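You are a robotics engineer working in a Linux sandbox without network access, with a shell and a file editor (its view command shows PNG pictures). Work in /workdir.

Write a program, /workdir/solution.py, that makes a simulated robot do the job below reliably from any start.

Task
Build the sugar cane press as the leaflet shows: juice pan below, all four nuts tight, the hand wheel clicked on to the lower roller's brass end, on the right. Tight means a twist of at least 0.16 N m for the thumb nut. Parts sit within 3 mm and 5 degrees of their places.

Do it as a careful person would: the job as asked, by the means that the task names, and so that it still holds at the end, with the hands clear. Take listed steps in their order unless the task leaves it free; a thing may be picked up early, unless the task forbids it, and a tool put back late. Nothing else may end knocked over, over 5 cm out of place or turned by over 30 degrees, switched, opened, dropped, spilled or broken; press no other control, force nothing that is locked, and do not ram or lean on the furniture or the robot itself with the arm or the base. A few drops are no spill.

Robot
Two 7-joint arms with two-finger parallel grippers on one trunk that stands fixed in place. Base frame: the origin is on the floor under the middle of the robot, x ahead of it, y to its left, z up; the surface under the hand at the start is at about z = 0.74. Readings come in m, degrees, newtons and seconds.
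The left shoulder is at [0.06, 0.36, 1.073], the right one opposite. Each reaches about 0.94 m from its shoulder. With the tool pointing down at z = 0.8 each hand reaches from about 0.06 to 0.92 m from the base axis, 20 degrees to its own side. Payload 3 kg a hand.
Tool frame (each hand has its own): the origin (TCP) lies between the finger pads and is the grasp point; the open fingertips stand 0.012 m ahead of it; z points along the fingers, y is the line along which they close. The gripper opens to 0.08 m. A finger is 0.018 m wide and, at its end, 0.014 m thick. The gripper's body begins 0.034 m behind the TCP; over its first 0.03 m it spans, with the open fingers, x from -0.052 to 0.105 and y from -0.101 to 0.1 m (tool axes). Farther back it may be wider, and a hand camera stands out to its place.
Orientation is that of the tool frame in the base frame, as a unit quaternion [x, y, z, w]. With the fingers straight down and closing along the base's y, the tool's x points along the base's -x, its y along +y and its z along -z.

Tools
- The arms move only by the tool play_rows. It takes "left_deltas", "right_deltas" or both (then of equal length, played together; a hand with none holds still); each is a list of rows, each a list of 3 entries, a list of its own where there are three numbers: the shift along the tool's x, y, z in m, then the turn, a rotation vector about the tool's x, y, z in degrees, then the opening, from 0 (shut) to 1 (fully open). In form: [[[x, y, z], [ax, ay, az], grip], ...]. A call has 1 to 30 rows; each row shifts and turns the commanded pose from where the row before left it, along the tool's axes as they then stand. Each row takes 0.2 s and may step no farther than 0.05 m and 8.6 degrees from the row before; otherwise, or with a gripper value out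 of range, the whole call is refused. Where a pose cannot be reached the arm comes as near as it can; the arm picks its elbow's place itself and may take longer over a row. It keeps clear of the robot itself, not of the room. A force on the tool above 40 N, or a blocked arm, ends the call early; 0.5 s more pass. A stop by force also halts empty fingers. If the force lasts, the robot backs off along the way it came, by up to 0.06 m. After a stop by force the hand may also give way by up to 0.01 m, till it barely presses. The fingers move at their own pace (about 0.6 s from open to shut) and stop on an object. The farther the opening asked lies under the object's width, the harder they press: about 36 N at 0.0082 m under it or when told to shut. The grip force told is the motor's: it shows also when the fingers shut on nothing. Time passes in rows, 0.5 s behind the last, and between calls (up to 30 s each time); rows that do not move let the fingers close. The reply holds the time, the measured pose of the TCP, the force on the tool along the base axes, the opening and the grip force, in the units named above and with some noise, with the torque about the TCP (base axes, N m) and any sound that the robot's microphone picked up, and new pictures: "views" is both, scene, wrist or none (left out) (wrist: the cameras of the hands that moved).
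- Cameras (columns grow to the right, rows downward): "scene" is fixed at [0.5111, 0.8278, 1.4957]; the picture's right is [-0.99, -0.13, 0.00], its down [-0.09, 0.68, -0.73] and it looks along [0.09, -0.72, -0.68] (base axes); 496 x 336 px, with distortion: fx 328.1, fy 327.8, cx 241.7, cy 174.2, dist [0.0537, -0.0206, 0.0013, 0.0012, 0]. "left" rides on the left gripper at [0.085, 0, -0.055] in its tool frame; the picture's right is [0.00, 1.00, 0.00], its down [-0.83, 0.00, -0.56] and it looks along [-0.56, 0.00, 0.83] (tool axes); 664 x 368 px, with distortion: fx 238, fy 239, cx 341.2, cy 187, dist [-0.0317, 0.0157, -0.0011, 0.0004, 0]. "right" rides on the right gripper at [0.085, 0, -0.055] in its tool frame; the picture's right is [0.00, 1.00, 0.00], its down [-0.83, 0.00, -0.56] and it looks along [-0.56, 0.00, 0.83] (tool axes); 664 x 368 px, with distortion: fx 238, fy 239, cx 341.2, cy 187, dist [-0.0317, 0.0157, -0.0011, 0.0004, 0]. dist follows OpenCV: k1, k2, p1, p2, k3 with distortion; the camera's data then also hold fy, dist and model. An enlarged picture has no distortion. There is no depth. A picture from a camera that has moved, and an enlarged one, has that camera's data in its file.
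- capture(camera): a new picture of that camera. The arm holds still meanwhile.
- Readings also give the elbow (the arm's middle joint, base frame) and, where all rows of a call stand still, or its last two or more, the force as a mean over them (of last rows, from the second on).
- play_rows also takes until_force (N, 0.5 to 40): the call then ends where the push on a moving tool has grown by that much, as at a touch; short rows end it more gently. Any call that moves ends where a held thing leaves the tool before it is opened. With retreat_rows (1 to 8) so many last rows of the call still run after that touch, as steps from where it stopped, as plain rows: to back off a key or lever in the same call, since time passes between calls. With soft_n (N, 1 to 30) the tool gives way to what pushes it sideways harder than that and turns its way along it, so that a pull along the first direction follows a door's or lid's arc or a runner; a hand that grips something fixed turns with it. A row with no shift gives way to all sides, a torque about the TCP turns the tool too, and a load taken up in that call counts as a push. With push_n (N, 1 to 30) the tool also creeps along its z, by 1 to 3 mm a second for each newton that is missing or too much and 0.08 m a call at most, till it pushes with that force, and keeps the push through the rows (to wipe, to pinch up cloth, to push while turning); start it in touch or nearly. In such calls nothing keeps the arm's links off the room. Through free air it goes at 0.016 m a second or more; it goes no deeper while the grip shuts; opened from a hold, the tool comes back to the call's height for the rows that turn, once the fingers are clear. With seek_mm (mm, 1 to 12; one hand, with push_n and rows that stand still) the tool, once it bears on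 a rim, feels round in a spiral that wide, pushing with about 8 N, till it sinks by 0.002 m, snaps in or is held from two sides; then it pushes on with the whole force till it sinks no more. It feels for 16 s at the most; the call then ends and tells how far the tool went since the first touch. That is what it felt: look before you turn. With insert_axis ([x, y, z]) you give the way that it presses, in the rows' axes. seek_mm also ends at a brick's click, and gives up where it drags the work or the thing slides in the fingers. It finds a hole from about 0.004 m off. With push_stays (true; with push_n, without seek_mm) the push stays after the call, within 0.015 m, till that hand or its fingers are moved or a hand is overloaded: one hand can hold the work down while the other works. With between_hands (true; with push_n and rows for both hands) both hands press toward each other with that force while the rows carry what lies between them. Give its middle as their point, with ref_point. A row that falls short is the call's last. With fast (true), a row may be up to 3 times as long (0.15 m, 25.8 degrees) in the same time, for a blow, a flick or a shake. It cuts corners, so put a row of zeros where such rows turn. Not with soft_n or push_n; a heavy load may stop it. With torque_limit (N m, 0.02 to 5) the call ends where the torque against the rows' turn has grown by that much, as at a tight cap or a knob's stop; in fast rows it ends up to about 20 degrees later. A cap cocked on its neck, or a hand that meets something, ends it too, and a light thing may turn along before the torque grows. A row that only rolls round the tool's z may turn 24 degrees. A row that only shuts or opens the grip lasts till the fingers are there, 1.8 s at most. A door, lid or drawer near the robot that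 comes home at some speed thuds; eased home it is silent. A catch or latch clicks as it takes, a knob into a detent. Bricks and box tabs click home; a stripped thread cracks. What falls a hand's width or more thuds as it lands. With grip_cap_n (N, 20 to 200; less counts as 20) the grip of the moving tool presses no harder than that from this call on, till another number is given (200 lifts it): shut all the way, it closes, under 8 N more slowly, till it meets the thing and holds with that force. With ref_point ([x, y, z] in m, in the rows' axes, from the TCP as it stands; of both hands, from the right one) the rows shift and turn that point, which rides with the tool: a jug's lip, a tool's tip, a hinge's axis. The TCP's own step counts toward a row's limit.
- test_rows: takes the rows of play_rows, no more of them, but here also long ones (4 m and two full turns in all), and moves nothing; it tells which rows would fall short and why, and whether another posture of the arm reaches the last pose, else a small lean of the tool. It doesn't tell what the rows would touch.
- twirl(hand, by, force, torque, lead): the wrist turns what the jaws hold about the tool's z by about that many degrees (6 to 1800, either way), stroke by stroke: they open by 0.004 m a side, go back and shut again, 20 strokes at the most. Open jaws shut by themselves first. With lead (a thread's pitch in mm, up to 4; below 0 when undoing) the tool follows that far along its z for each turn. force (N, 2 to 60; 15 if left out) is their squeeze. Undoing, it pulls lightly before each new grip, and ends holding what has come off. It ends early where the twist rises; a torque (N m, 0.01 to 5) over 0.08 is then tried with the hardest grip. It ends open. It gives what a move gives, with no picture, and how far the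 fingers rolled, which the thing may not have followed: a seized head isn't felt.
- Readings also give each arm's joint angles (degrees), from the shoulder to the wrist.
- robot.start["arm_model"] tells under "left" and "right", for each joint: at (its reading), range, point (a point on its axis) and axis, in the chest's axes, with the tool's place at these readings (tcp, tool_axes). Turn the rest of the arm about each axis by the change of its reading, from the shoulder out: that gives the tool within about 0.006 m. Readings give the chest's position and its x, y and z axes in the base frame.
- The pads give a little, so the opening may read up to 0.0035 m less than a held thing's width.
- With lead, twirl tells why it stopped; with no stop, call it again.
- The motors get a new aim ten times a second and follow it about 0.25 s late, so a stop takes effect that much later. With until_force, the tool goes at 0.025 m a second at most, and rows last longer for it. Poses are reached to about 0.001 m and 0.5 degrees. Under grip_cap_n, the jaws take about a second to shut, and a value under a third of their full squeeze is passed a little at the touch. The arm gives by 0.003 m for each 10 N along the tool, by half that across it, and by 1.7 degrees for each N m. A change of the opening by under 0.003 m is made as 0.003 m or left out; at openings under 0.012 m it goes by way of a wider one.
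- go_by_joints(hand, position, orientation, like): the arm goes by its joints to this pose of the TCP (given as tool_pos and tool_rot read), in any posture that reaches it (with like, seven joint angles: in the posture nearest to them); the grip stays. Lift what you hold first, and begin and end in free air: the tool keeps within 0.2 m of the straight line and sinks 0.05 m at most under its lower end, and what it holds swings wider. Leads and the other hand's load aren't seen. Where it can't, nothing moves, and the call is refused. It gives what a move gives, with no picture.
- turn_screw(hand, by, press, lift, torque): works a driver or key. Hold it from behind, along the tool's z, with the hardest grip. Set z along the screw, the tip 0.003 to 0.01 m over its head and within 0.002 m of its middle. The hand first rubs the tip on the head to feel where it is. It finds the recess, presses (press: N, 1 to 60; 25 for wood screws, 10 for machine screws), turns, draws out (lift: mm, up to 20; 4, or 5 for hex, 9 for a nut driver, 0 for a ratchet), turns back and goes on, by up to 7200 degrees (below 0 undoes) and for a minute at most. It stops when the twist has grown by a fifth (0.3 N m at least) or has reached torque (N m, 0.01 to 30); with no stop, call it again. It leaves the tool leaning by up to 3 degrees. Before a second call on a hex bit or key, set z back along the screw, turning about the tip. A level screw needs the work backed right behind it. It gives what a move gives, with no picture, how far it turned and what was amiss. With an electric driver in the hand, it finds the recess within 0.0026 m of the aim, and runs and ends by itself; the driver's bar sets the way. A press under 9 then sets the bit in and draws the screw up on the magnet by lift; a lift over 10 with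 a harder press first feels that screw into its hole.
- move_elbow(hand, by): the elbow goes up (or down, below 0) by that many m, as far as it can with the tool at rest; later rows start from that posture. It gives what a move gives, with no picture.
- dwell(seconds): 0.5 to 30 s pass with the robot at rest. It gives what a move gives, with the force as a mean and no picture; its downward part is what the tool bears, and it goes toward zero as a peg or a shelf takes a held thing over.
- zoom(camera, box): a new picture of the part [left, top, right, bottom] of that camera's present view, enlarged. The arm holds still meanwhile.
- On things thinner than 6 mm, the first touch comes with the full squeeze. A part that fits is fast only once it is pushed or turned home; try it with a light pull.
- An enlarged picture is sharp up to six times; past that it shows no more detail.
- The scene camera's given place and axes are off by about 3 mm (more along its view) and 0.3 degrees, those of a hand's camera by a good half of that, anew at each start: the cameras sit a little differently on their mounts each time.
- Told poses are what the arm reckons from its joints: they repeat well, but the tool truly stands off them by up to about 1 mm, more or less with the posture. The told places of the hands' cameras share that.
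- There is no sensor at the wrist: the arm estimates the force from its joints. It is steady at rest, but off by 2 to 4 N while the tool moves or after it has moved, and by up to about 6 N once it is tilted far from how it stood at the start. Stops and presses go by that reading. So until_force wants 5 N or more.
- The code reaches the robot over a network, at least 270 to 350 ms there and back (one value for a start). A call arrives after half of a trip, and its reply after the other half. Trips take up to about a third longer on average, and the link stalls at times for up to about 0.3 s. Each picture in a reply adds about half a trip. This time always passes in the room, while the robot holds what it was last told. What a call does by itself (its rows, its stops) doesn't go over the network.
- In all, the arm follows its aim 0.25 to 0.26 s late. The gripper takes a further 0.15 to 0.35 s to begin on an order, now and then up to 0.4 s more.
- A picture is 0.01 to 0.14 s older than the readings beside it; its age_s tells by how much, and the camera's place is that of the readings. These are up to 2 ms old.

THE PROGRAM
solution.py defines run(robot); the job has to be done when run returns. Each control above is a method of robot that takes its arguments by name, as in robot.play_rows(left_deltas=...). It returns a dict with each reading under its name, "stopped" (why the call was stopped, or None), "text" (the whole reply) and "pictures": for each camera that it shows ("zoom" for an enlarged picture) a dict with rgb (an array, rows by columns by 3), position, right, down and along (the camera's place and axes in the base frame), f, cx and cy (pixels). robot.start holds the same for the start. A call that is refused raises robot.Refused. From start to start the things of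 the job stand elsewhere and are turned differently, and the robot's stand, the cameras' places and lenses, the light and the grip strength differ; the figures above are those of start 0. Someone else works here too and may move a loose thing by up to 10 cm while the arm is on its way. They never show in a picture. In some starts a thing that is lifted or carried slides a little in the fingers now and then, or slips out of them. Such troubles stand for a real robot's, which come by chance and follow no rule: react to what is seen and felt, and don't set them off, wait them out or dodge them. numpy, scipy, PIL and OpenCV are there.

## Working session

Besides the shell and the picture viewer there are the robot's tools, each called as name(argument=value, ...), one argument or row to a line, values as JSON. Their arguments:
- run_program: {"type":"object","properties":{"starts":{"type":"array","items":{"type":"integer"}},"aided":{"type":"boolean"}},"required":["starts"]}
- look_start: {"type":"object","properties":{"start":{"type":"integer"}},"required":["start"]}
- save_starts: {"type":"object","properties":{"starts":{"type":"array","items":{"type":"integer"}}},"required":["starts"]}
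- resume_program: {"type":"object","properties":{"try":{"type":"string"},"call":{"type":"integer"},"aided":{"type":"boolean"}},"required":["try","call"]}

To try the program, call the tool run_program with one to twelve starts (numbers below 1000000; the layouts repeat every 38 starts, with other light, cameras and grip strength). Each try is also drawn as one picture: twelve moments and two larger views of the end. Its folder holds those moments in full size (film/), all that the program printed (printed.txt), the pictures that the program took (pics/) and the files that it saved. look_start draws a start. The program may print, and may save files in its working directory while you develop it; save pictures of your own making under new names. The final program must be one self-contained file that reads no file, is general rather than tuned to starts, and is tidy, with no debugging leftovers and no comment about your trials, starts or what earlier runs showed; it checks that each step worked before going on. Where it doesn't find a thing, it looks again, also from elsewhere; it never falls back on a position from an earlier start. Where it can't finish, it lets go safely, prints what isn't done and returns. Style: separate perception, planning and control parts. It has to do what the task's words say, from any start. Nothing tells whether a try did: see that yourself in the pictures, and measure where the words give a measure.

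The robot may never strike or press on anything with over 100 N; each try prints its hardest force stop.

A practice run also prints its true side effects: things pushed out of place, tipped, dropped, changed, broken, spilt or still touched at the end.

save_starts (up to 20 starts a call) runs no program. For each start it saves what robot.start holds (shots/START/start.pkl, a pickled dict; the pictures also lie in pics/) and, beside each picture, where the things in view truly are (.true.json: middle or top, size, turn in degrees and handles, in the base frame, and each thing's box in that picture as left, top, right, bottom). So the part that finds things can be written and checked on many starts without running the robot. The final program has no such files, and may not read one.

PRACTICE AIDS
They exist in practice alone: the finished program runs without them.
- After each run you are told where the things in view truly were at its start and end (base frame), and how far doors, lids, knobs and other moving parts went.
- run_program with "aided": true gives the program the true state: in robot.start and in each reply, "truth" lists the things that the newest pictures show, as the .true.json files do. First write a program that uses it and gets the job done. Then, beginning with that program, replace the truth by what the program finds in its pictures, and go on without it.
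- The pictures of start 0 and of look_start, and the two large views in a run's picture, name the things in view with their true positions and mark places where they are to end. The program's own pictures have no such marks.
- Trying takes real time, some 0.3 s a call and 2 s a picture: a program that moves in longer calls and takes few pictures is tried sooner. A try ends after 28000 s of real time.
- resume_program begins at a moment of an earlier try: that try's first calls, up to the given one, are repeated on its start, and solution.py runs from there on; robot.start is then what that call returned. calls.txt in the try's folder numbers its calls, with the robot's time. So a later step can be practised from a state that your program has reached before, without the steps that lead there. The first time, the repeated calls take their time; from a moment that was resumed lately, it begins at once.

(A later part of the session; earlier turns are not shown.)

```bash
cd /workdir; cat dev/ev.sh; sed -n 80,100p runs/044_start342/calls.txt | cut -c1-330; grep -n "" runs/044_start342/log.txt | sed -n 1,40p | cut -c1-250
```

```text
#!/bin/bash
# ev.sh RUNPREFIX [starts]: trouble events
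cd /workdir/runs; p=$1; shift
for d in $(if [ $# -gt 0 ]; then for s in "$@"; do echo ${p}_start$s; done; else ls -d ${p}_start*; fi); do echo "== $d"; grep -h '^#' $d/log.txt | awk '/ take /{t=$4" "$5" "$6} /RECOVER|NOW/{print $0, (/RECOVER/? "<"t">":"")}' | sed -E 's/ hand did not get through: stopped in row/ row/; s/\([a-z]+ hand\): //; s/; the commanded pose is now the measured one//; s/^# //; s/RECOVER //; s/\(the readings are from after the stop\)//; s/\.0,/,/g' | cut -c1-${W:-190}; done
80 158.5 s play_rows
81 159.7 s play_rows
82 161.9 s play_rows
83 162.3 s zoom
84 164.2 s test_rows
85 169.3 s play_rows
86 169.7 s test_rows
87 174.7 s play_rows
88 175.1 s zoom
89 176.3 s play_rows
90 179.0 s play_rows
91 180.5 s play_rows
92 182.1 s play_rows
93 182.7 s test_rows
94 186.5 s play_rows
95 188.9 s play_rows
96 189.3 s test_rows
97 193.1 s play_rows
98 193.5 s zoom
99 195.2 s test_rows
100 197.8 s play_rows
1:2 3.6 play_rows right 9 {} [0.3408, -0.6399, 1.0939] F [0.2, -0.2, -0.2] M [0.02, 0.02, 0.24] w 0.08 0.0 J [-10.8, -32.2, -30.3, 142.5, -17.0, 67.1, -75.5]  
2:4 9.7 play_rows left 24 {} [0.6075, 0.0796, 1.1242] F [1.9, -0.5, -0.9] M [0.16, 0.32, 0.13] w 0.08 0.0 J [15.6, -0.3, 13.6, 117.6, -17.0, 42.8, -140.3]  
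3:7 13.0 play_rows left 6 {} [0.6482, 0.0438, 1.0028] F [1.3, -1.2, -1.2] M [0.1, 0.09, 0.14] w 0.08 0.0 J [21.1, 15.7, 6.8, 117.5, -57.7, 21.5, -103.2]  
4:8 14.3 dwell right 0 {'seconds': 0.5} [0.3411, -0.6399, 1.0939] F [0.3, 0.9, -1.3] M [-0.06, 0.08, 0.22] w 0.08 0.0 J [-10.8, -32.2, -30.4, 142.4, -17.0, 67.1, -75.5]  
5:11 19.1 play_rows left 15 {} [0.7051, 0.0665, 1.0149] F [1.6, -0.4, -0.2] M [0.02, 0.12, 0.02] w 0.08 0.1 J [19.5, 33.4, 8.2, 78.8, -9.4, 70.6, -60.2]  
6:12 20.4 dwell right 0 {'seconds': 0.5} [0.341, -0.6399, 1.0939] F [0.4, 0.1, -1.5] M [0.04, 0.18, 0.27] w 0.08 0.1 J [-10.8, -32.2, -30.4, 142.4, -17.0, 67.1, -75.5]  
7:15 25.9 play_rows left 18 {} [0.7194, 0.055, 1.016] F [3.6, -1.4, 0.4] M [0.05, 0.24, -0.06] w 0.08 0.1 J [22.3, 44.4, -3.7, 59.8, 19.7, 86.5, 56.3]  
8:16 27.2 dwell right 0 {'seconds': 0.5} [0.341, -0.6399, 1.0939] F [-0.5, 0.1, -1.2] M [0.01, 0.07, 0.11] w 0.08 0.1 J [-10.8, -32.2, -30.4, 142.5, -17.0, 67.1, -75.5]  
9:# 17 cal left [ 0.5 -0.9 -0.8]mm [0.03 0.23 0.07]deg [706.4  40.5 740. ]mm [ 0.    0.   -0.25]deg {'green': 0.8800557880055788, 'grey': 0.8858075040783034}
10:19 35.2 play_rows left 30 {} [0.6842, 0.1402, 1.065] F [2.6, -2.1, -0.6] M [0.23, 0.2, -0.02] w 0.08 0.1 J [5.4, 10.6, 15.6, 113.6, -19.4, 34.8, -146.4]  
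11:22 38.8 play_rows left 9 {} [0.6041, 0.37, 1.0644] F [1.4, -0.3, -0.7] M [0.25, 0.16, 0.0] w 0.08 0.1 J [-4.8, -9.2, 3.7, 138.7, 2.8, 26.5, -183.3]  
12:25 44.2 play_rows left 18 {} [0.3398, 0.6394, 1.0933] F [1.6, -1.6, 0.1] M [0.21, 0.11, 0.08] w 0.08 0.1 J [-43.7, -27.8, -1.1, 143.3, -0.7, 64.5, -89.3]  
13:27 49.7 play_rows right 21 {} [0.65, 0.0415, 1.003] F [-0.6, -0.7, -1.5] M [0.17, 0.05, 0.0] w 0.08 0.1 J [34.3, 22.6, 1.1, 106.7, -51.3, 27.5, -103.3]  
14:28 51.0 dwell right 0 {'seconds': 0.5} [0.6498, 0.0407, 1.0029] F [-0.3, 0.1, -1.7] M [0.18, 0.11, -0.02] w 0.08 0.1 J [34.3, 22.5, 1.0, 106.8, -51.4, 27.4, -103.2]  
15:31 55.8 play_rows right 15 {} [0.7064, 0.0185, 1.0155] F [-0.5, 2.0, -0.9] M [-0.14, 0.06, 0.17] w 0.08 0.1 J [29.8, 43.6, 2.8, 61.4, -6.3, 77.5, -56.6]  
16:32 57.1 dwell right 0 {'seconds': 0.5} [0.7065, 0.018, 1.0152] F [0.1, 2.4, -1.1] M [-0.18, 0.16, 0.24] w 0.08 0.1 J [29.7, 43.5, 2.7, 61.6, -6.4, 77.4, -56.6]  
17:35 62.2 play_rows right 12 {} [0.6831, 0.0396, 1.0136] F [1.0, -0.5, -0.1] M [0.17, 0.09, 0.19] w 0.08 0.1 J [37.9, 43.2, -9.6, 62.4, 9.2, 79.2, 28.6]  
18:36 63.5 dwell right 0 {'seconds': 0.5} [0.683, 0.0397, 1.0141] F [0.9, -0.5, -0.2] M [0.18, 0.09, 0.18] w 0.08 0.1 J [37.9, 43.2, -9.6, 62.3, 9.2, 79.3, 28.6]  
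19:# 37 cal right [ 1.  -0.   1.4]mm [-0.07  0.13  0.38]deg [707.2  40.7 740. ]mm [ 0.    0.   -0.14]deg {'green': 0.9015256588072122, 'grey': 0.925531914893617}
20:39 70.4 play_rows right 24 {} [0.6831, -0.06, 1.0651] F [-0.6, 0.8, -1.1] M [-0.09, 0.01, -0.04] w 0.08 0.0 J [19.0, 15.8, 8.8, 105.5, -20.9, 39.0, -139.4]  
21:42 73.9 play_rows right 9 {} [0.6026, -0.2886, 1.0645] F [2.0, 0.6, -1.8] M [0.02, 0.26, 0.01] w 0.08 0.1 J [7.4, -8.7, 0.3, 138.0, -6.3, 27.0, -167.6]  
22:# 43 survey [('thu', 0.665, -0.111, 0.748, 1.0, 0.86), ('thu', 0.666, -0.178, 0.748, 1.0, 0.85), ('spa', 0.611, 0.352, 0.765, 1.0, 0.84), ('thu', 0.561, -0.2, 0.748, 1.0, 0.83), ('jui', 0.738, -0.285, 0.755, 1.0, 0.82), ('han', 0.799, -0.144, 0.80
23:# 43 take right juice pan [ 0.7381 -0.2854  0.755 ] to SEAT [0.7072 0.0407 0.767 ] 0.2 1.0 cpu 16
24:45 92.3 play_rows right 15 {} [0.6642, -0.2815, 0.836] F [0.8, -1.2, 0.4] M [0.23, 0.23, 0.13] w 0.0145 0.1 J [13.5, 30.1, -6.2, 114.0, 5.0, 36.3, -82.8]  
25:47 93.9 play_rows right 1 {} [0.6638, -0.2804, 0.8078] F [1.1, 1.3, -0.3] M [-0.03, 0.34, 0.02] w 0.0145 0.1 J [13.2, 33.5, -5.6, 113.5, 5.4, 33.3, -82.5]  
26:48 96.8 play_rows right 10 {'until_force': 7.0} [0.6632, -0.281, 0.7622] F [0.5, -0.3, -0.3] M [0.11, 0.01, 0.14] w 0.0145 0.2 J [12.3, 39.3, -4.6, 112.0, 5.7, 29.0, -82.8]  
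27:49 98.2 play_rows right 1 {} [0.6632, -0.281, 0.7622] F [0.5, -0.4, -0.4] M [0.12, 0.03, 0.14] w 0.0 22.8 J [12.3, 39.3, -4.6, 112.0, 5.7, 29.0, -82.8]  
28:50 99.6 play_rows right 1 {} [0.6632, -0.281, 0.7622] F [0.4, -0.4, -0.5] M [0.12, 0.04, 0.14] w 0.014 0.1 J [12.3, 39.3, -4.6, 112.0, 5.7, 29.0, -82.8]  
29:# 50 RECOVER the fingers missed the juice pan
30:51 103.4 play_rows right 8 {'until_force': 15} [0.6631, -0.2818, 0.8366] F [1.0, -0.3, -1.2] M [0.09, 0.14, 0.19] w 0.014 0.0 J [12.6, 29.9, -5.2, 114.3, 4.1, 36.1, -81.8]  
31:53 107.7 play_rows right 15 {} [0.6092, -0.2818, 1.0147] F [1.5, -0.1, -0.4] M [0.04, 0.15, -0.07] w 0.014 0.0 J [2.4, -2.7, 5.5, 139.5, -8.6, 19.4, -164.6]  
32:56 112.3 play_rows right 12 {} [0.6734, -0.3253, 0.9137] F [-0.3, 0.6, -1.4] M [0.18, 0.02, 0.23] w 0.014 0.0 J [4.1, 22.6, -3.5, 112.5, 18.8, 46.2, -102.1]  
33:59 118.3 play_rows right 21 {} [0.6386, -0.1939, 0.9132] F [0.4, 0.4, -1.8] M [0.01, 0.19, -0.01] w 0.014 0.0 J [53.0, 24.2, -36.0, 117.8, 3.6, 39.8, 77.2]  
34:# 60 NOW juice pan [ 0.6742 -0.2548  0.755 ] views [57, 60] (('jui', 0.675, -0.254, 0.755, 1.0, 0.7), -4, array([0., 0., 1.])) true [([0.676, -0.255, 0.755], 86.0, 0)]
35:# 60 NOW looked [ 0.6632 -0.281   0.7622] missing []
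36:# 60 take right juice pan [ 0.6753 -0.2539  0.755 ] to SEAT [0.7072 0.0407 0.767 ] 0.3 1.0 cpu 18
37:62 125.1 play_rows right 21 {} [0.6014, -0.2488, 0.8368] F [0.5, 1.9, 0.3] M [-0.08, 0.08, 0.13] w 0.014 0.1 J [14.1, 22.7, -2.3, 126.9, 1.3, 30.2, -75.2]  
38:64 127.0 play_rows right 2 {} [0.601, -0.2502, 0.8065] F [0.7, -0.2, 0.9] M [0.14, 0.13, 0.12] w 0.014 0.0 J [13.7, 26.7, -2.0, 126.3, 1.5, 26.7, -75.2]  
39:65 129.6 play_rows right 9 {'until_force': 7.0} [0.601, -0.2504, 0.7618] F [2.4, -0.1, 0.3] M [0.16, 0.33, 0.23] w 0.014 0.0 J [13.1, 33.1, -1.5, 124.7, 1.5, 22.0, -75.2]  
40:66 131.1 play_rows right 1 {} [0.6008, -0.25, 0.7619] F [2.0, -0.7, -1.6] M [0.24, 0.21, 0.16] w 0.0027 32.9 J [12.6, 33.1, -0.9, 124.6, 1.7, 22.3, -76.0]  
```

```bash
cd /workdir; cat src/f_job*.py
```

```text
# ============================================================================
# The job
# ============================================================================

ATTEMPTS = 30   # moves and tries that one step may take


class Hands:
    """The two hands; one has the table while the other waits out of its way."""

    def __init__(self, robot, arms, scene):
        self.both = {side: Hand(robot, side, arm) for side, arm in arms.items()}
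        self.scene = scene
        self.busy = None

    def go(self, hand, pose):
        if not hand.travel(pose, self.scene.room()):
            raise Trouble(f"there is no free way for the {hand.side} hand")

    def go_to_any(self, hand, poses):
        """Goes to the first of the poses that is easy to get to; tells whether there was one."""
        arm, room = hand.arm, self.scene.room()
        for pose in poses:
            posture = arm.may_reach(pose) and room.hand_gap(pose, hand.width) > 0.02 and arm.reach_afresh(pose)
            if posture and arm.strain(posture) < 1.2 and room.wrist_gap(posture) > 0.02 and hand.travel(pose, room):
                return True
        return False

    def park(self, hand):
        side = np.sign(hand.arm.shoulder[1])
        self.go(hand, placed(pointing(-side * 45), hand.arm.shoulder + (0.28, side * 0.28, 0.02)))

    def use(self, side):
        hand = self.both[side]
        if self.busy is not hand:
            self.park(next(other for other in self.both.values() if other is not hand))
            self.busy = hand
        return hand

    def use_near(self, point):
        return self.use(self.busy.side if abs(point[1]) < 0.08 else "left" if point[1] > 0 else "right")


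class Scout:
    """Takes the cameras round and keeps the scene up to date."""

    def __init__(self, hands, scene):
        self.hands, self.scene = hands, scene

    # ---- The first look ----

    def find_frame(self):
        for side, x, y in (("left", 0.66, 0.08), ("right", 0.66, -0.10), ("left", 0.55, 0.35), ("right", 0.55, -0.35)):
            hand = self.hands.use(side)
            finds = search(hand.view(), [FRAME]) if self.hands.go_to_any(hand, viewpoints((x, y, TABLE), 0.47)) else []
            if finds:
                pose = max(finds, key=lambda find: find.sureness).pose
                self.scene.frame = pose if pose[0, 0] > 0 else pose @ turn(Z, 180)
                return
        raise Trouble("the press frame is not in sight")

    def calibrate(self, hand):
        """Fits the camera's seat and the frame's pose to close views of the empty frame."""
        frame, views = self.scene.frame, []
        side = np.sign(hand.arm.shoulder[1])
        for headings, tilts, height in (((180, 170 * -side), (38, 25), 0.187),
                                        ((-90 * side, -120 * side), (5, 20), 0.12),
                                        ((0, 40 * side, -40 * side), (20, 5, -10), 0.12)):
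            if self.hands.go_to_any(hand, viewpoints(carry(frame, (0, 0, height)), 0.36 - height, tilts, headings, 4)):
                hand.rest()
                views.append(hand.view(carry(frame, FRAME.corners)))
        result = fit(views, FRAME.solids, frame, (0.004, 0.004, 0, 0, 0, 1), (0.006, 0.003, 0.0015, 0.001),
                     camera_freedom=(0.0015,) * 3 + (0.2,) * 3)
        if result.score < 0.4:
            raise Trouble("the frame does not match its pictures")
        hand.correction = hand.correction @ result.correction
        hand.frame = self.scene.frame = result.pose

    def survey(self):
        scene, views = self.scene, []
        self.find_frame()
        for side in sorted(self.hands.both, key=lambda side: side != self.hands.busy.side):
            hand = self.hands.use(side)
            self.calibrate(hand)
            for x, y in ((0.03, 0.10), (-0.05, 0.33)):
                point = carry(scene.frame, (x, np.sign(hand.arm.shoulder[1]) * y, 0))
                if self.hands.go_to_any(hand, viewpoints(point, 0.41)):
                    views.append(hand.view())
        if not views:
            raise Trouble("the hands get to no view of the table")
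        scene.leaflet = locate_leaflet(views, scene.frame)
        for view in views:
            scene.add([thing for thing in search(self.masked(view), LOOSE_KINDS) if scene.is_on_table(thing.position)])
        scene.note_stands()
        scene.ground, scene.strangers = read_ground(views, scene.frame, scene.outlines())

    def masked(self, view, things=(), margin=0.004):
        """The view with the leaflet's drawings and these things left out."""
        if self.scene.leaflet is not None:
            view.hide(carry(self.scene.leaflet, LEAFLET.corners), 0.004)
        for thing in things:
            for corners, _ in thing.kind.solids:
                view.hide(carry(thing.pose, corners), margin)
        return view

    # ---- Looking again ----

    def close_views(self, thing):
        """Pictures of a part from two sides, as far as a hand gets there."""
        hand, scene, length = self.hands.use_near(thing.position), self.scene, thing.kind.length
        room, across = scene.room(thing), bearing_of(thing.pose[:3, 0]) + 90 * (thing.kind not in (*ROLLERS, WHEEL))
        headings = sorted(range(-180, 180, 30), key=lambda heading: abs(np.sin(np.radians(heading - across))))
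        twins = [other for other in scene.things
                 if other.kind is thing.kind and distance(other.pose, thing.pose) > 0.018]
        for _ in range(2):
            poses = [pose for span in (0.15 + 0.7 * length, 0.29)
                     for pose in viewpoints(thing.position, span, (-12, 8, 28, 45), headings, 6)
                     if room.lets_see(pose, thing)]
            if self.hands.go_to_any(hand, sorted(poses, key=lambda pose: not scene.is_backdrop(pose, thing))):
                around = thing.position + box(*[(-0.8 * length, 0.8 * length)] * 2, (0, 0))
                yield self.masked(hand.view(around), twins, 0)
                headings = [heading for heading in headings if abs(wrap(heading - lean_and_heading(hand.pose)[1])) > 50]

    def examine(self, thing, trust=0.0):
        """Puts in the place of a guess what close looks show there, and gives that or None."""
        scene = self.scene
        scene.things += [thing] * (thing not in scene.things)
        try:
            views = list(self.close_views(thing))
        finally:
            scene.things.remove(thing)
        found = views and recognise(views, thing.kind, thing.pose, trust)
        if not found or not scene.is_on_table(found.position):
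            return None
        scene.add([found])
        return found

    def sees_in_seat(self, kind, seat):
        pose = self.scene.frame @ seat
        hand, room = self.hands.use_near(pose[:3, 3]), self.scene.room()
        headings = (90, 120, 60, 150) if seat[1, 3] < 0 else (-90, -120, -60, -150)   # with the table behind it
        poses = (tool for tool in viewpoints(pose[:3, 3], 0.24, (-12, 8, 28), headings + HEADINGS)
                 if room.lets_see(tool, Thing(kind, pose)))
        return self.hands.go_to_any(hand, poses) and is_present(hand.view(carry(pose, kind.corners)), kind, pose, 0.15)

    def lookouts(self, place, headings):
        """Wide views of the table: round one place first, then of all of it."""
        points = [carry(self.scene.frame, (x, side * y, 0))
                  for x, y in ((0.03, 0.10), (-0.05, 0.33), (-0.25, 0.12), (0.02, 0.58)) for side in SIDES]
        points.sort(key=lambda point: (point[1] * place[1] < 0, np.linalg.norm(point - place)))
        for point in [np.array([*place[:2], TABLE])] + points:
            hand = self.hands.use_near(point)
            if self.hands.go_to_any(hand, viewpoints(point, 0.36, headings=headings)):
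                yield hand.view()

    def look_again(self, place, headings):
        """Looks round a place, and on from there till every part is accounted for."""
        scene, tried = self.scene, []
        for view in self.lookouts(place, headings):
            scene.things = [thing for thing in scene.things if thing.seated or not is_gone(view, thing)]
            for kind in scene.missing():
                ground = table_mask(view) * (1 - self.masked(view, scene.things).hidden)
                finds = [Thing(kind, pose) for pose in rough_finds(view, kind, ground, kind.rests)
                         if scene.is_on_table(pose[:3, 3])]
                for find in finds[:3]:
                    if kind in scene.missing() and sum(distance(find.pose, other) < 0.025 for other in tried) < 2:
                        tried.append(find.pose)
                        self.examine(find)
            if not scene.missing():
                return


class Fitter:
    """Carries out the planner's moves and checks each of them."""

    def __init__(self, hands, scout, scene):
        self.hands, self.scout, self.scene = hands, scout, scene
        self.stance = None     # the one that is being tried
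        self.way_back = None   # the pose from which the hand went in, while it is in
        self.doubted = []      # poses at which the hand came for a part and did not see it

    def carry_out(self, move):
        """Makes a move; tells whether it brought a part to its seat."""
        if isinstance(move, Drag):
            self.drag(move)
            return False
        hand = self.take(move)
        if move.to_seat:
            seatings = {PAN: self.seat_pan, NUT: self.seat_nut, WHEEL: self.seat_wheel}
            seatings.get(move.thing.kind, self.seat_by_lowering)(hand, move)
        else:
            self.put_down(hand, move.put)
        return move.to_seat

    def go_in_at(self, hand, stance):
        self.stance = stance
        self.hands.go(hand, stance.outer)
        self.way_back = hand.aim

    def come_out(self, hand, way):
        hand.move(moved(hand.aim, way), stride=0.02 if hand.load else 0.03)
        self.way_back = None

    def back_off(self):
        """Takes the hand out of a trouble, the way it came or else a little upward."""
        hand, pose, self.way_back = self.hands.busy, self.way_back, None
        if pose is None:
            pose = moved(hand.aim, Z * np.clip(OPEN_AIR - hand.aim[2, 3], 0.001, 0.04))
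        hand.feel(pose, 15, 0.01)

    # ---- On the table ----

    def approach(self, thing, stance, opening):
        """Goes over a part and looks from close by; gives the hand and its pose for where the part really lies."""
        hand, scene = self.hands.use(stance.side), self.scene
        hand.opening = opening
        self.go_in_at(hand, stance)
        view = hand.view()
        seen = confirm(view, thing.kind, thing.pose)
        if not seen or distance(seen.pose, thing.pose) > 0.012 or swing(seen.pose, thing.pose) > 6:
            # Where close looks have since found the part in the very same place, it is this view that is poor.
            seen = thing if any(distance(pose, thing.pose) < 0.003 for pose in self.doubted) else None
            self.doubted.append(thing.pose)
        gone = [other for other in scene.loose() if (seen is None if other is thing else is_gone(view, other))]
        if gone:
            scene.things = [other for other in scene.things if other not in gone]
            raise Trouble(f"the {gone[-1].kind.name} is not where it was")
        tool, thing.pose = seen.pose @ inverse(thing.pose) @ stance.tool, seen.pose
        if scene.room(thing).hand_gap(tool, opening) < WORK_MARGIN / 3:
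            raise Trouble(f"there is less room round the {thing.kind.name} than it seemed")
        scene.things.remove(thing)
        return hand, tool

    @staticmethod
    def grasp(hand, tool, kind, width):
        """Goes the last bit of the way to a part and shuts the fingers on it."""
        if hand.feel(tool):
            raise Trouble(f"the hand touched something on its way to the {kind.name}")
        hand.set_opening(0)
        if abs(hand.width - width) > min(0.004, 0.75 * width):
            hand.set_opening(width + JAW_ROOM)
            raise Trouble(f"the fingers missed the {kind.name}")

    def take(self, transfer):
        kind, width = transfer.thing.kind, transfer.grip.width
        hand, tool = self.approach(transfer.thing, transfer.take, width + JAW_ROOM)
        hand.move(moved(tool, 0.6 * way_up(kind, tool)))
        self.grasp(hand, tool, kind, width)
        # The fingers centre the part between them; along them and across, it stays where it lay.
        hand.load = Load(kind, moved(transfer.load.pose, (inverse(hand.pose) @ tool)[:3, 3] * (1, 0, 1)), hand.width)
        self.way_back = moved(hand.aim, Z * HOVER)
        self.come_out(hand, Z * HOVER)
        return hand

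    def inspect_load(self, hand):
        """Finds from a picture how the part really lies in the fingers."""
        load = hand.load
        if load.kind not in (PAN, *ROLLERS):   # their polish mirrors too much for that
            pose = hand.pose @ load.pose
            load.pose = inverse(hand.pose) @ fit_in_hand(hand.view(carry(pose, load.kind.corners)), load.kind, pose)

    def tool_for(self, hand, part, stance):
        """The tool pose that puts the held part at a pose, from a fresh look; it has to be near the planned one."""
        self.inspect_load(hand)
        tool = part @ inverse(hand.load.pose)
        if distance(tool, stance.tool) > 0.009 or swing(tool, stance.tool) > 10:
            raise Slip(f"the {hand.load.kind.name} has shifted in the fingers")
        return tool

    def let_go(self, hand, way_out):
        hand.load = None
        hand.set_opening(hand.width + RELEASE_ROOM + 0.001)
        self.come_out(hand, way_out)

    def put_down(self, hand, stance):
        kind = hand.load.kind
        self.go_in_at(hand, stance)
        tool = self.tool_for(hand, stance.part, stance)
        hand.move(moved(tool, Z * 0.03))
        hand.feel(moved(tool, -Z * 0.006), stride=0.003)
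        self.let_go(hand, way_up(kind, tool))
        self.scout.examine(Thing(kind, settled(kind, stance.part)), trust=0.4)

    def drag(self, drag):
        thing, scene, motion = drag.thing, self.scene, drag.motion
        if HANDLING[thing.kind].tippy:
            motion = blend(np.eye(4), motion, min(STROKE / distance(np.eye(4), motion), 1))
        hand, tool = self.approach(thing, drag.press, drag.opening)
        hand.move(moved(tool, Z * 0.025))
        if thing.kind is WHEEL:
            hand.feel(tool)
            hand.set_opening(0)
            if abs(thing.pose[2, 1]) < 0.5:
                scene.stands[WHEEL], scene.holder_turned = motion @ scene.stands[WHEEL], True
        else:
            hand.feel(moved(tool, -Z * 0.007), stride=0.003)
            if distance(hand.pose, tool) > 0.0045:
                raise Trouble(f"the fingertip missed the {thing.kind.name}")
            hand.nudge(Z * (hand.pose[2, 3] - 0.003 - hand.aim[2, 3]))
        self.way_back = motion @ self.way_back
        hand.move(motion @ hand.aim, stride=0.008)
        hand.set_opening(drag.opening)
< truncated lines 305-306 >
...und = self.scout.examine(Thing(thing.kind, motion @ thing.pose), trust=0.4)
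        if found and distance(found.pose, thing.pose) < 0.3 * distance(motion @ thing.pose, thing.pose) - 0.0001:
            raise Trouble(f"the {thing.kind.name} did not follow the hand")

    # ---- In the press ----

    def tries(self, hand, transfer, offsets):
        """Brings the part before its seat and gives, from a fresh look for each try, the tool pose that seats it.

        The hand draws back between the tries. They end early where the part has caught hold.
        """
        name = hand.load.kind.name
        self.go_in_at(hand, transfer.put)
        for offset in offsets:
            tool = moved(self.tool_for(hand, self.seat_for(hand, transfer), transfer.put), offset)
            hand.move(moved(tool, HANDLING[hand.load.kind].entry))
            self.way_back = hand.aim
            yield tool
            if hand.feel(self.way_back, 15, 0.01):
                return
        raise Trouble(f"the {name} does not go to its seat")

    def seat_for(self, hand, transfer):
        """The part's seat as this hand sees the frame."""
        return hand.frame @ inverse(self.scene.frame) @ transfer.put.part

    def check_seat(self, hand, transfer):
        """Takes a picture of the seat and notes the part there, if it shows."""
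        kind, seat = transfer.thing.kind, self.seat_for(hand, transfer)
        view = hand.view(carry(seat, kind.corners))
        if not is_present(view, kind, seat):
            raise Trouble(f"the {kind.name} did not stay in its seat")
        self.scene.things.append(Thing(kind, transfer.put.part, seated=True))

    def lower(self, hand, transfer, gate, offsets):
        """Lowers the part to its seat. Where it lands on the gate, that high over the seat, it tries beside."""
        short = transfer.put.short
        for tool in self.tries(hand, transfer, offsets):
            hand.move(moved(tool, Z * (gate + 0.007)))
            hand.feel(moved(tool, Z * (short or -0.006)))
            if hand.pose[2, 3] - tool[2, 3] < (short + gate) / 2:
                break

    def seat_by_lowering(self, hand, transfer):
        entry = HANDLING[hand.load.kind].entry
        if hand.load.kind in BEARINGS:
            self.lower(hand, transfer, entry[2] - 0.018, [0.0009 * way for way in (0 * X, 0 * X, X, -X, Y, -Y)])
        else:
            self.lower(hand, transfer, ROLLER_RADIUS, [Y * across for across in both_ways(0, 0.002, 0.004)])
        if hand.load.kind is PLAIN_ROLLER:   # the other one is centred when the wheel goes on
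            self.centre_roller(hand)
        self.let_go(hand, entry - Z * transfer.put.short)
        self.check_seat(hand, transfer)

    @staticmethod
    def centre_roller(hand):
        """Feels how far the roller slides each way between its bearings and leaves it in the middle."""
        start, ends = moved(hand.aim, Z * 0.001), []
        for side in SIDES:
            hand.feel(moved(start, Y * side * 0.013), stride=0.002)
            ends.append(hand.pose[1, 3])
        for _ in range(4):
            miss = np.mean(ends) - hand.pose[1, 3]
            if abs(miss) < 0.0006:
                break
            hand.nudge(Y * miss)

    def seat_pan(self, hand, transfer):
        self.lower(hand, transfer, PEDESTAL_TOP - PLATE_TOP, [Y * across for across in both_ways(0, 0.002, 0.004)])
        tool = hand.aim
        self.let_go(hand, HANDLING[PAN].entry)
        if not self.centres_pan(hand, transfer, tool):
            raise Trouble("the juice pan did not stay in the press")

    def centres_pan(self, hand, transfer, tool):
        """Nothing guides the pan closely, so it is taken again and shifted till a picture shows it in its place.

        Near its seat, it is taken at the tool pose in which it was let go. Tells whether it is in the press at all.
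        """
        seat, entry, grip = self.seat_for(hand, transfer), HANDLING[PAN].entry, transfer.grip
        for shifts in range(5):
            seen = fit_pan(hand.view(carry(seat, PAN.corners) + Z * 0.004), seat, hand.frame)
            if seen is None:
                return False
            if distance(seen, seat) < (0.0015 if shifts < 3 else 0.0025) and swing(seen, seat) < 3:
                self.scene.things.append(Thing(PAN, transfer.put.part, seated=True))
                return True
            error = inverse(seat) @ seen
            level = seat @ shift(*error[:2, 3]) @ turn(Z, bearing_of(error[:3, 0]))
            if distance(seen, seat) > 0.005:
                tool = placed(level @ grip.pose, (seen @ grip.pose)[:3, 3])
            self.way_back, hand.opening = hand.aim, grip.width + JAW_ROOM
            hand.move(moved(tool, entry), moved(tool, Z * 0.035))
            self.grasp(hand, tool, PAN, grip.width)
            lifted = moved(hand.aim, Z * 0.002)
            hand.move(lifted, seat @ inverse(level) @ lifted, stride=0.01)
            hand.feel(moved(hand.aim, -Z * 0.02), stride=0.003)
            tool = hand.aim
            self.let_go(hand, entry)
        raise Trouble("the juice pan does not get to its place")

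    def seat_nut(self, hand, transfer):
        """Sets the nut on its stud, where it sinks a little before the thread begins, and runs it down tight."""
        for tool in self.tries(hand, transfer, [0 * X] * 3):
            on_tip = moved(tool, Z * (STUD_TOP - CLAMP_TOP))
            hand.move(moved(on_tip, Z * 0.007))
            hand.feel(moved(on_tip, -Z * 0.011), stride=0.002)
            if on_tip[2, 3] - hand.pose[2, 3] < 0.003:
                hand.seek(-Z, 0.004)
            if 0.003 < on_tip[2, 3] - hand.pose[2, 3] < 0.009:
                break
        self.tighten(hand, transfer, hand.pose @ hand.load.pose @ transfer.grip.pose)

    def tighten(self, hand, transfer, start):
        """Runs the nut down its stud. The tool creeps off as it turns, so it is set back over the stud now and then."""
        hand.load, run = None, max(start[2, 3] - transfer.put.tool[2, 3], 0)
        for turns in np.arange(0, 13, 1.5):
            roll = turn(Z, bearing_of((inverse(start) @ hand.pose)[:3, 0]))
            centred = moved(start @ roll, -Z * min(turns * NUT_PITCH / 1000, run))
            if distance(centred, hand.pose) > 0.0018 or swing(centred, hand.pose) > 1.5:
                hand.set_opening(transfer.grip.width + JAW_ROOM)
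                hand.move(centred)
            stopped = hand.twirl(by=540, force=15, torque=0.22, lead=NUT_PITCH)
            if "torque" in stopped or hand.width < EMPTY:
                break
        if "torque" not in stopped:
            hand.set_opening(0)
            hand.load = replace(transfer.load, width=hand.width) if hand.width > EMPTY else None
            raise Trouble("the thumb nut does not come tight")
        hand.twirl(by=20, force=15, torque=0.3, lead=NUT_PITCH)
        self.come_out(hand, Z * 0.045)
        self.check_seat(hand, transfer)

    def finds_in_seat(self, transfer):
        """Tells whether the pan, a roller or a nut is at its seat; the pan is then centred and a nut tightened."""
        hand, start = self.hands.use(transfer.put.side), moved(transfer.put.tool, Z * 0.004)
        hand.opening = transfer.grip.width + JAW_ROOM
        self.go_in_at(hand, transfer.put)
        if transfer.thing.kind is PAN:
            return self.centres_pan(hand, transfer, transfer.put.tool)
        if not hand.feel(start):
            hand.set_opening(0)
        is_there = abs(hand.width - transfer.grip.width) < 0.004
        if is_there and transfer.thing.kind is NUT:
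            self.tighten(hand, transfer, start)
        else:
            self.let_go(hand, (self.way_back - hand.aim)[:3, 3])
            self.scene.things += [Thing(transfer.thing.kind, transfer.put.part, seated=True)] * int(is_there)
        return is_there

    def seat_wheel(self, hand, transfer):
        """Slides the wheel on, pushes till it clicks and tries it with a pull.

        The roller has some play along its axis; it is left in the middle of that.
        """
        for tool in self.tries(hand, transfer, [0.0015 * way for way in (0 * X, Z, -Z, X, -X)]):
            before_tip = moved(tool, Y * (SHOULDER - BRASS_END - 0.007))
            hand.move(before_tip)
            idle = hand.force[1]
            hand.feel(moved(tool, Y * 0.004), stride=0.003)
            if hand.pose[1, 3] > tool[1, 3] - 0.008:
                break
            hand.move(before_tip, stride=0.005)
        for _ in range(3):
            far, near = self.push_till_click(hand, idle), self.pull_lightly(hand, idle)
            if near > far - 0.012:
                break
        else:
            raise Trouble("the hand wheel does not click on")
        for _ in range(20):
            if hand.pose[1, 3] > (near + far) / 2 - 0.0007:
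                break
            hand.nudge(Y * (0.002 if hand.force[1] > idle + 2 else 0.001))
        self.let_go(hand, way_up(WHEEL, tool))
        self.check_seat(hand, transfer)

    @staticmethod
    def push_till_click(hand, idle):
        """Pushes harder and harder to the left; tells how far the tool got."""
        hand.sounds = ""
        for _ in range(25):
            if "snap" in hand.sounds or np.linalg.norm(hand.force) > 36:
                break
            hand.nudge(Y * (0.003 if idle - hand.force[1] < 15 else 0.0015))
        far = hand.pose[1, 3]
        hand.nudge(Y * (far - hand.aim[1, 3]))
        return far

    @staticmethod
    def pull_lightly(hand, idle):
        """Pulls to the right till something holds, or past all play; tells how far the tool got."""
        start = hand.pose[1, 3]
        for _ in range(15):
            if hand.force[1] - idle > 9 or hand.pose[1, 3] < start - 0.014:
                break
            hand.nudge(Y * -0.002)
        return hand.pose[1, 3]


class Job:
    """Goes through the leaflet's steps and deals with what goes wrong."""

    def __init__(self, robot):
        chest = shift(*robot.start["chest position"])
        chest[:3, :3] = np.array(robot.start["chest axes"]).T
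        arms = {side: Arm(model, chest) for side, model in robot.start["arm_model"].items()}
        self.scene = Scene()
        self.planner = Planner(arms, self.scene)
        self.hands = Hands(robot, arms, self.scene)
        self.scout = Scout(self.hands, self.scene)
        self.fitter = Fitter(self.hands, self.scout, self.scene)
        self.trouble_spot = None   # where something went wrong, till it has been looked at

    def attempt(self, action, *arguments):
        """What the action gives, or None where it ran into trouble."""
        fitter = self.fitter
        fitter.stance = None
        try:
            return action(*arguments)
        except Trouble as trouble:
            print(f"Trouble: {trouble}.")
            if fitter.stance and not isinstance(trouble, Slip):
                self.planner.failed.append(fitter.stance)
        if self.hands.busy:
            self.trouble_spot = self.hands.busy.pose[:3, 3]
            with contextlib.suppress(Trouble):
                fitter.back_off()
        return None

    def survey(self):
        self.scout.survey()
        self.trouble_spot = self.scene.frame[:3, 3] if self.scene.missing() else None
        return True

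    def unload(self):
        """Sets down what the hand still holds after a trouble."""
        hand = self.hands.busy
        if hand.load:
            stance = next(self.planner.set_downs(hand.side, hand.load, hand.pose[:3, 3]), None)
            if stance is None:
                raise Trouble(f"there is no place for the {hand.load.kind.name}")
            self.fitter.put_down(hand, stance)

    def adopt(self, kind, seat):
        """Accepts a lost part that turns out to be in its seat."""
        if kind not in self.scene.missing() or not (kind is PAN or self.scout.sees_in_seat(kind, seat)):
            return False
        if kind in (PAN, *ROLLERS, NUT):
            transfer = self.planner.seat_visit(kind, seat)
            return transfer is not None and self.fitter.finds_in_seat(transfer)
        self.scene.things.append(Thing(kind, self.scene.frame @ seat, seated=True))
        return True

    def recover(self, kind, seat):
        """Looks round, from several sides while a part is lost; tells whether it has turned up in its seat."""
        spot = self.hands.busy.pose[:3, 3] if self.trouble_spot is None else self.trouble_spot
        over_seat = np.linalg.norm((spot - carry(self.scene.frame, seat[:3, 3]))[:2]) < 0.1
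        self.trouble_spot = None
        if kind is PAN and over_seat and self.adopt(kind, seat):
            return True
        for headings in (HEADINGS, HEADINGS[::-1], HEADINGS[5:]):
            self.scout.look_again(spot, headings)
            if not self.scene.missing():
                break
            if (over_seat or kind is PAN) and self.adopt(kind, seat):
                return True
        return False

    def advance(self, kind, seat):
        """Makes the next move of a step. True: the part is in its seat; False: there is no way to get it there."""
        self.unload()
        if (self.trouble_spot is not None or not self.scene.loose(kind)) and self.recover(kind, seat):
            return True
        move = self.planner.next_move(kind, seat, self.hands.busy.side)
        if move is None:
            self.planner.forget()
            if not all([self.scout.examine(thing) for thing in self.scene.loose(kind)]):
                raise Trouble(f"the {kind.name} is not where it was")
            move = self.planner.next_move(kind, seat, self.hands.busy.side)
        if move is None:
            return False
        if self.fitter.carry_out(move):
            return True
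        if isinstance(move, Transfer):
            self.planner.visited.append(move.put.part)
        return None

    def insist(self, attempts, action, *arguments):
        """Repeats an action till it says yes or no."""
        outcomes = (self.attempt(action, *arguments) for _ in range(attempts))
        return next((outcome for outcome in outcomes if outcome is not None), False)

    def withdraw(self):
        """Leaves the table with empty hands; a part that has no place is lowered till it rests."""
        hand = self.hands.busy
        if hand and hand.load:
            self.attempt(self.unload)
        if hand and hand.load:
            hand.feel(placed(hand.aim, (*hand.aim[:2, 3], TABLE)))
            self.fitter.let_go(hand, Z * HOVER)
        if hand:
            self.hands.park(self.hands.busy)
        return True


def run(robot):
    job = Job(robot)
    steps = [(kind, seat) for kind, handling in HANDLING.items() for seat in handling.seats]
    if job.insist(3, job.survey):
        while steps and job.insist(ATTEMPTS, job.advance, *steps[0]):
            steps.pop(0)
            job.planner.forget()
    job.insist(3, job.withdraw)
    print("Not fitted: " + ", ".join(kind.name for kind, _ in steps) if steps else "The press is built.")
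```

```bash
cd /workdir; grep -n "" runs/044_start342/log.txt | awk -F'[: ]' '{ if (($2>=80 && $2<=97) || ($2=="#" && $3>=80 && $3<=97)) print }' | cut -c1-300; cat src/e_control*.py
```

```text
53:80 158.5 play_rows right 7 {'until_force': 7.0} [0.6346, 0.0398, 0.7739] F [0.5, -1.6, -1.0] M [0.22, 0.05, 0.2] w 0.0027 32.8 J [31.1, 50.1, 4.4, 88.3, -5.1, 41.8, -52.2] stopped in row 4 (right hand): the force on the tool changed by as much as was asked; the commanded pose now lies on the row'
54:81 159.7 play_rows right 1 {} [0.6336, 0.0397, 0.7739] F [0.5, -1.4, -1.1] M [0.27, 0.08, 0.24] w 0.0096 0.0 J [31.1, 50.0, 4.4, 88.6, -5.1, 41.7, -52.1]  
55:82 161.9 play_rows right 7 {} [0.6338, 0.039, 0.963] F [1.5, 0.4, -1.0] M [0.01, 0.27, 0.06] w 0.0096 0.0 J [29.5, 32.5, 6.6, 88.4, -4.1, 59.3, -52.7]  
56:# 83 pan [ 0.7 -0.5  0. ]mm [ 0.    0.   -0.03]deg [0.7079 0.0402 0.767 ] true [([0.708, 0.039, 0.767], 90.0, 0)] seat [0.7072 0.0407 0.767 ]
57:# 83 installed True juice pan cpu 19 true [([0.708, 0.039, 0.767], 90.0, 0)] [0.7072 0.0407 0.767 ]
58:# 83 take left bottom bearing [0.5285 0.3407 0.751 ] to SEAT [ 0.707  -0.0213  0.821 ] 1.6 1.7 cpu 20
59:85 169.3 play_rows right 21 {} [0.3417, -0.6418, 1.0939] F [1.1, 1.8, -1.9] M [-0.02, 0.22, 0.08] w 0.0096 0.0 J [-10.5, -32.0, -30.8, 142.2, -17.1, 67.0, -75.6]  
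60:87 174.7 play_rows left 21 {} [0.5239, 0.3743, 0.832] F [1.0, 0.9, 1.2] M [-0.01, 0.19, 0.02] w 0.0321 0.0 J [-33.5, 18.7, 21.7, 138.1, 54.0, 42.4, 38.9]  
61:89 176.3 play_rows left 1 {} [0.5248, 0.3735, 0.8024] F [1.6, 1.4, -0.1] M [-0.12, 0.19, 0.03] w 0.0321 0.1 J [-33.0, 23.8, 21.5, 136.5, 54.9, 39.6, 35.7]  
62:90 179.0 play_rows left 9 {'until_force': 7.0} [0.5249, 0.3737, 0.7574] F [-0.7, 0.3, 0.0] M [-0.02, -0.03, 0.22] w 0.0321 0.0 J [-32.4, 31.4, 21.0, 133.7, 56.5, 35.5, 31.5]  
63:91 180.5 play_rows left 1 {} [0.5249, 0.3737, 0.7575] F [-0.4, 0.2, -0.2] M [-0.06, -0.02, 0.23] w 0.0197 33.0 J [-32.5, 31.4, 21.1, 133.7, 56.5, 35.5, 31.5]  
64:92 182.1 play_rows left 4 {} [0.5247, 0.3736, 0.8324] F [0.0, -0.4, -0.9] M [0.1, 0.09, 0.05] w 0.0197 32.8 J [-32.6, 18.6, 20.8, 137.9, 53.9, 42.8, 38.7]  
65:94 186.5 play_rows left 30 {} [0.4273, 0.2614, 0.8818] F [1.5, -1.5, -1.0] M [0.21, 0.23, 0.01] w 0.0 25.2 J [-16.4, -7.3, 33.4, 159.6, 8.1, 26.9, 0.2] stopped in row 15 (left hand): the held thing left the tool; the commanded pose is now the measured one {'heard': 'thud', 'stopped in row 15 (lef
66:# 94 RECOVER the bottom bearing slipped
67:95 188.9 play_rows left 5 {'until_force': 15} [0.4269, 0.2611, 0.9219] F [1.4, -1.0, -0.6] M [0.13, 0.24, -0.14] w 0.0 24.5 J [-13.7, -15.2, 31.2, 158.7, 13.0, 35.2, -3.3]  
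68:97 193.1 play_rows left 15 {} [0.401, 0.2143, 1.0155] F [2.8, -0.3, -0.1] M [0.3, 0.37, 0.01] w 0.0 24.8 J [6.1, -29.4, 26.4, 156.0, -14.7, 51.5, -81.3]  


# ============================================================================
# Control
# ============================================================================

FULL_OPENING = 0.08
EMPTY = 0.0012    # shut fingers that read less than this hold nothing
TOUCH = 7.0       # newtons at which a careful move stops
OPEN_AIR = 1.04   # the height above which the arm may swing freely


class Trouble(Exception):
    """A step went wrong; the job looks again and has another go."""


class Slip(Trouble):
    """A part slipped in the fingers or out of them, which says nothing against the plan."""


def rows_through(poses, opening):
    steps = [inverse(last) @ pose for last, pose in zip(poses, poses[1:])]
    grip = float(np.clip(opening / FULL_OPENING, 0, 1))
    return [[step[:3, 3].tolist(), rotation_vector(step).tolist(), grip] for step in steps]


class Hand:
    """Drives one arm with its gripper and its camera."""

    def __init__(self, robot, side, arm):
        self.robot, self.side, self.arm = robot, side, arm
        self.lens = robot.start["pictures"][side]
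        self.sounds = ""
        self.read(robot.start)
        self.aim = self.pose            # the pose that the motors were last told
        self.opening = self.width       # as last asked for
        self.load = None
        self.correction = np.eye(4)     # from the camera's told place to its true one
        self.wood = None                # the table's tone in this camera
        self.frame = None               # the frame's pose as this hand sees it

    def read(self, reply):
        self.pose = shift(*reply[self.side + "_tool_pos"])
        self.pose[:3, :3] = Rotation.from_quat(reply[self.side + "_tool_rot"]).as_matrix()
        self.joints = np.array(reply[self.side + "_joint angles"], float)
        self.force = np.array(reply[self.side + "_force"])
        self.width = reply[self.side + "_grip_width"]
        self.sounds += str(reply.get("heard") or "")

    def order(self, control, **arguments):
        """Calls one of the robot's controls and checks the hold; tells why the call was stopped, if it was."""
        try:
            reply = control(**arguments)
        except self.robot.Refused as refusal:
            raise Trouble(f"the robot refused an order: {refusal}") from None
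        self.read(reply)
        load = self.load
        if load and abs(self.width - load.width) > min(0.005, load.width / 2):
            self.aim, self.load = self.pose, replace(load, width=self.width) if self.width > EMPTY else None
            raise Slip(f"the {load.kind.name} slipped")
        return reply["stopped"] or ""

    def send_rows(self, poses, **options):
        return self.order(self.robot.play_rows,
                          **{self.side + "_deltas": rows_through([self.aim] + poses, self.opening)}, **options)

    # ---- Moving ----

    def play(self, poses, **options):
        """Goes through the poses; tells why it stopped early, if it did."""
        strides = []
        for last, pose in zip([self.aim] + poses, poses):
            count = 1 + int(max(distance(last, pose) / 0.047, swing(last, pose) / 8.3))
            strides += [blend(last, pose, (index + 1) / count) for index in range(count)]
        while strides:
            batch, strides = strides[:30], strides[30:]
            stopped = self.send_rows(batch, **options)
            if stopped or distance(batch[-1], self.pose) > 0.008 or swing(batch[-1], self.pose) > 3:
                self.aim = self.pose
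                return stopped or "it fell short"
            # The readings scatter round the aim, so they correct it only by a part.
            self.aim = batch[-1] if strides else blend(batch[-1], self.pose, 0.2)
        return ""

    def run_through(self, poses):
        stopped = self.play(poses)
        if stopped:
            raise Trouble(f"the {self.side} hand did not get through: {stopped}")

    def move(self, *poses, stride=0.03):
        """Goes in straight lines from pose to pose, with a halt at each corner."""
        legs = [glide(start, end, stride=stride)[1::2] + [end] for start, end in zip((self.aim,) + poses, poses)]
        self.run_through([pose for leg in legs for pose in leg][:-1])

    def feel(self, pose, force=TOUCH, stride=0.005):
        """Moves slowly toward a pose; tells whether it touched something on the way."""
        return bool(self.play(glide(self.aim, pose, stride=stride)[1::2], until_force=force))

    def nudge(self, step):
        """Shifts the aim by a small step, whether or not the tool can follow; the arm's give makes a force of it."""
        poses = [moved(self.aim, step * part / 3) for part in (1, 2, 3)]
        self.aim = self.pose if self.send_rows(poses) else poses[-1]

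    def seek(self, direction, reach):
        """Presses lightly that way and feels round for a hole."""
        self.send_rows([self.aim] * 5, push_n=7, seek_mm=1000 * reach,
                       insert_axis=(direction @ self.pose[:3, :3]).tolist())
        self.aim = self.pose

    def set_opening(self, opening):
        self.opening = opening
        self.play([self.aim])

    def rest(self):
        self.order(self.robot.dwell, seconds=0.5)

    def twirl(self, **options):
        stopped = self.order(self.robot.twirl, hand=self.side, **options)
        self.aim, self.opening = self.pose, self.width
        return stopped

    # ---- Going round things ----

    def take_first(self, ways):
        """Goes along the first of the ways that the robot says it can follow; tells whether there was one."""
        for poses, _ in itertools.islice(ways, 4):
            rows = rows_through([self.aim] + poses[::-1][::len(poses) // 30 + 1][::-1], self.opening)
            if "would fall short" not in self.robot.test_rows(**{self.side + "_deltas": rows})["text"]:
                self.run_through(poses[1::2])
                return True
        return False

    def travel(self, pose, room):
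        """Goes to a pose, if need be changing the arm's posture in the open air; tells whether it found a way."""
        arm, opening = self.arm, max(self.width, self.opening)
        if self.take_first(routes(arm, room, self.joints, self.aim, pose, opening, self.load)):
            return True
        goal = arm.reach_afresh(pose)
        way_back, home = next(ways_home(arm, room, goal, opening, self.load) if goal else iter(()), (None, None))
        if home is None:
            return False
        if not self.take_first(ways_home(arm, room, replace(home, joints=self.joints, tool=self.aim),
                                         opening, self.load)):
            self.play(glide(self.aim, moved(self.aim, Z * max(OPEN_AIR + 0.02 - self.aim[2, 3], 0)))[1::2])
        if self.pose[2, 3] < OPEN_AIR:
            return False
        self.order(self.robot.go_by_joints, hand=self.side, position=home.tool[:3, 3].tolist(),
                   orientation=Rotation.from_matrix(home.tool[:3, :3]).as_quat().tolist(), like=home.joints.tolist())
        self.aim = self.pose
        return self.take_first(itertools.chain([(way_back[-2::-1] + [pose], goal)],
                                               routes(arm, room, self.joints, self.aim, pose, opening, self.load)))

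    # ---- Looking ----

    def view(self, points=None):
        """A picture of all that the camera sees, or an enlarged one round the points."""
        height, width = self.lens["rgb"].shape[:2]
        limits = np.array([0, 0, width, height])
        if points is not None:
            local = carry(inverse(self.pose @ CAMERA), points)
            pixels = local[:, :2] / np.maximum(local[:, 2:], 0.01) * self.lens["f"] + (self.lens["cx"], self.lens["cy"])
            pixels = np.clip(pixels, 0, (width, height))
            middle = (pixels.max(axis=0) + pixels.min(axis=0)) / 2
            half = np.maximum(np.ptp(pixels, axis=0) / 2 + 18, 55)
            limits = np.clip(np.concatenate([middle - half, middle + half]), 0, (width, height) * 2)
        picture = self.robot.zoom(camera=self.side, box=[int(limit) for limit in limits])["pictures"]["zoom"]
        if self.wood is None:
            self.wood = table_tone(picture["rgb"])
        return View(picture, self.correction, self.wood, self.width)
```

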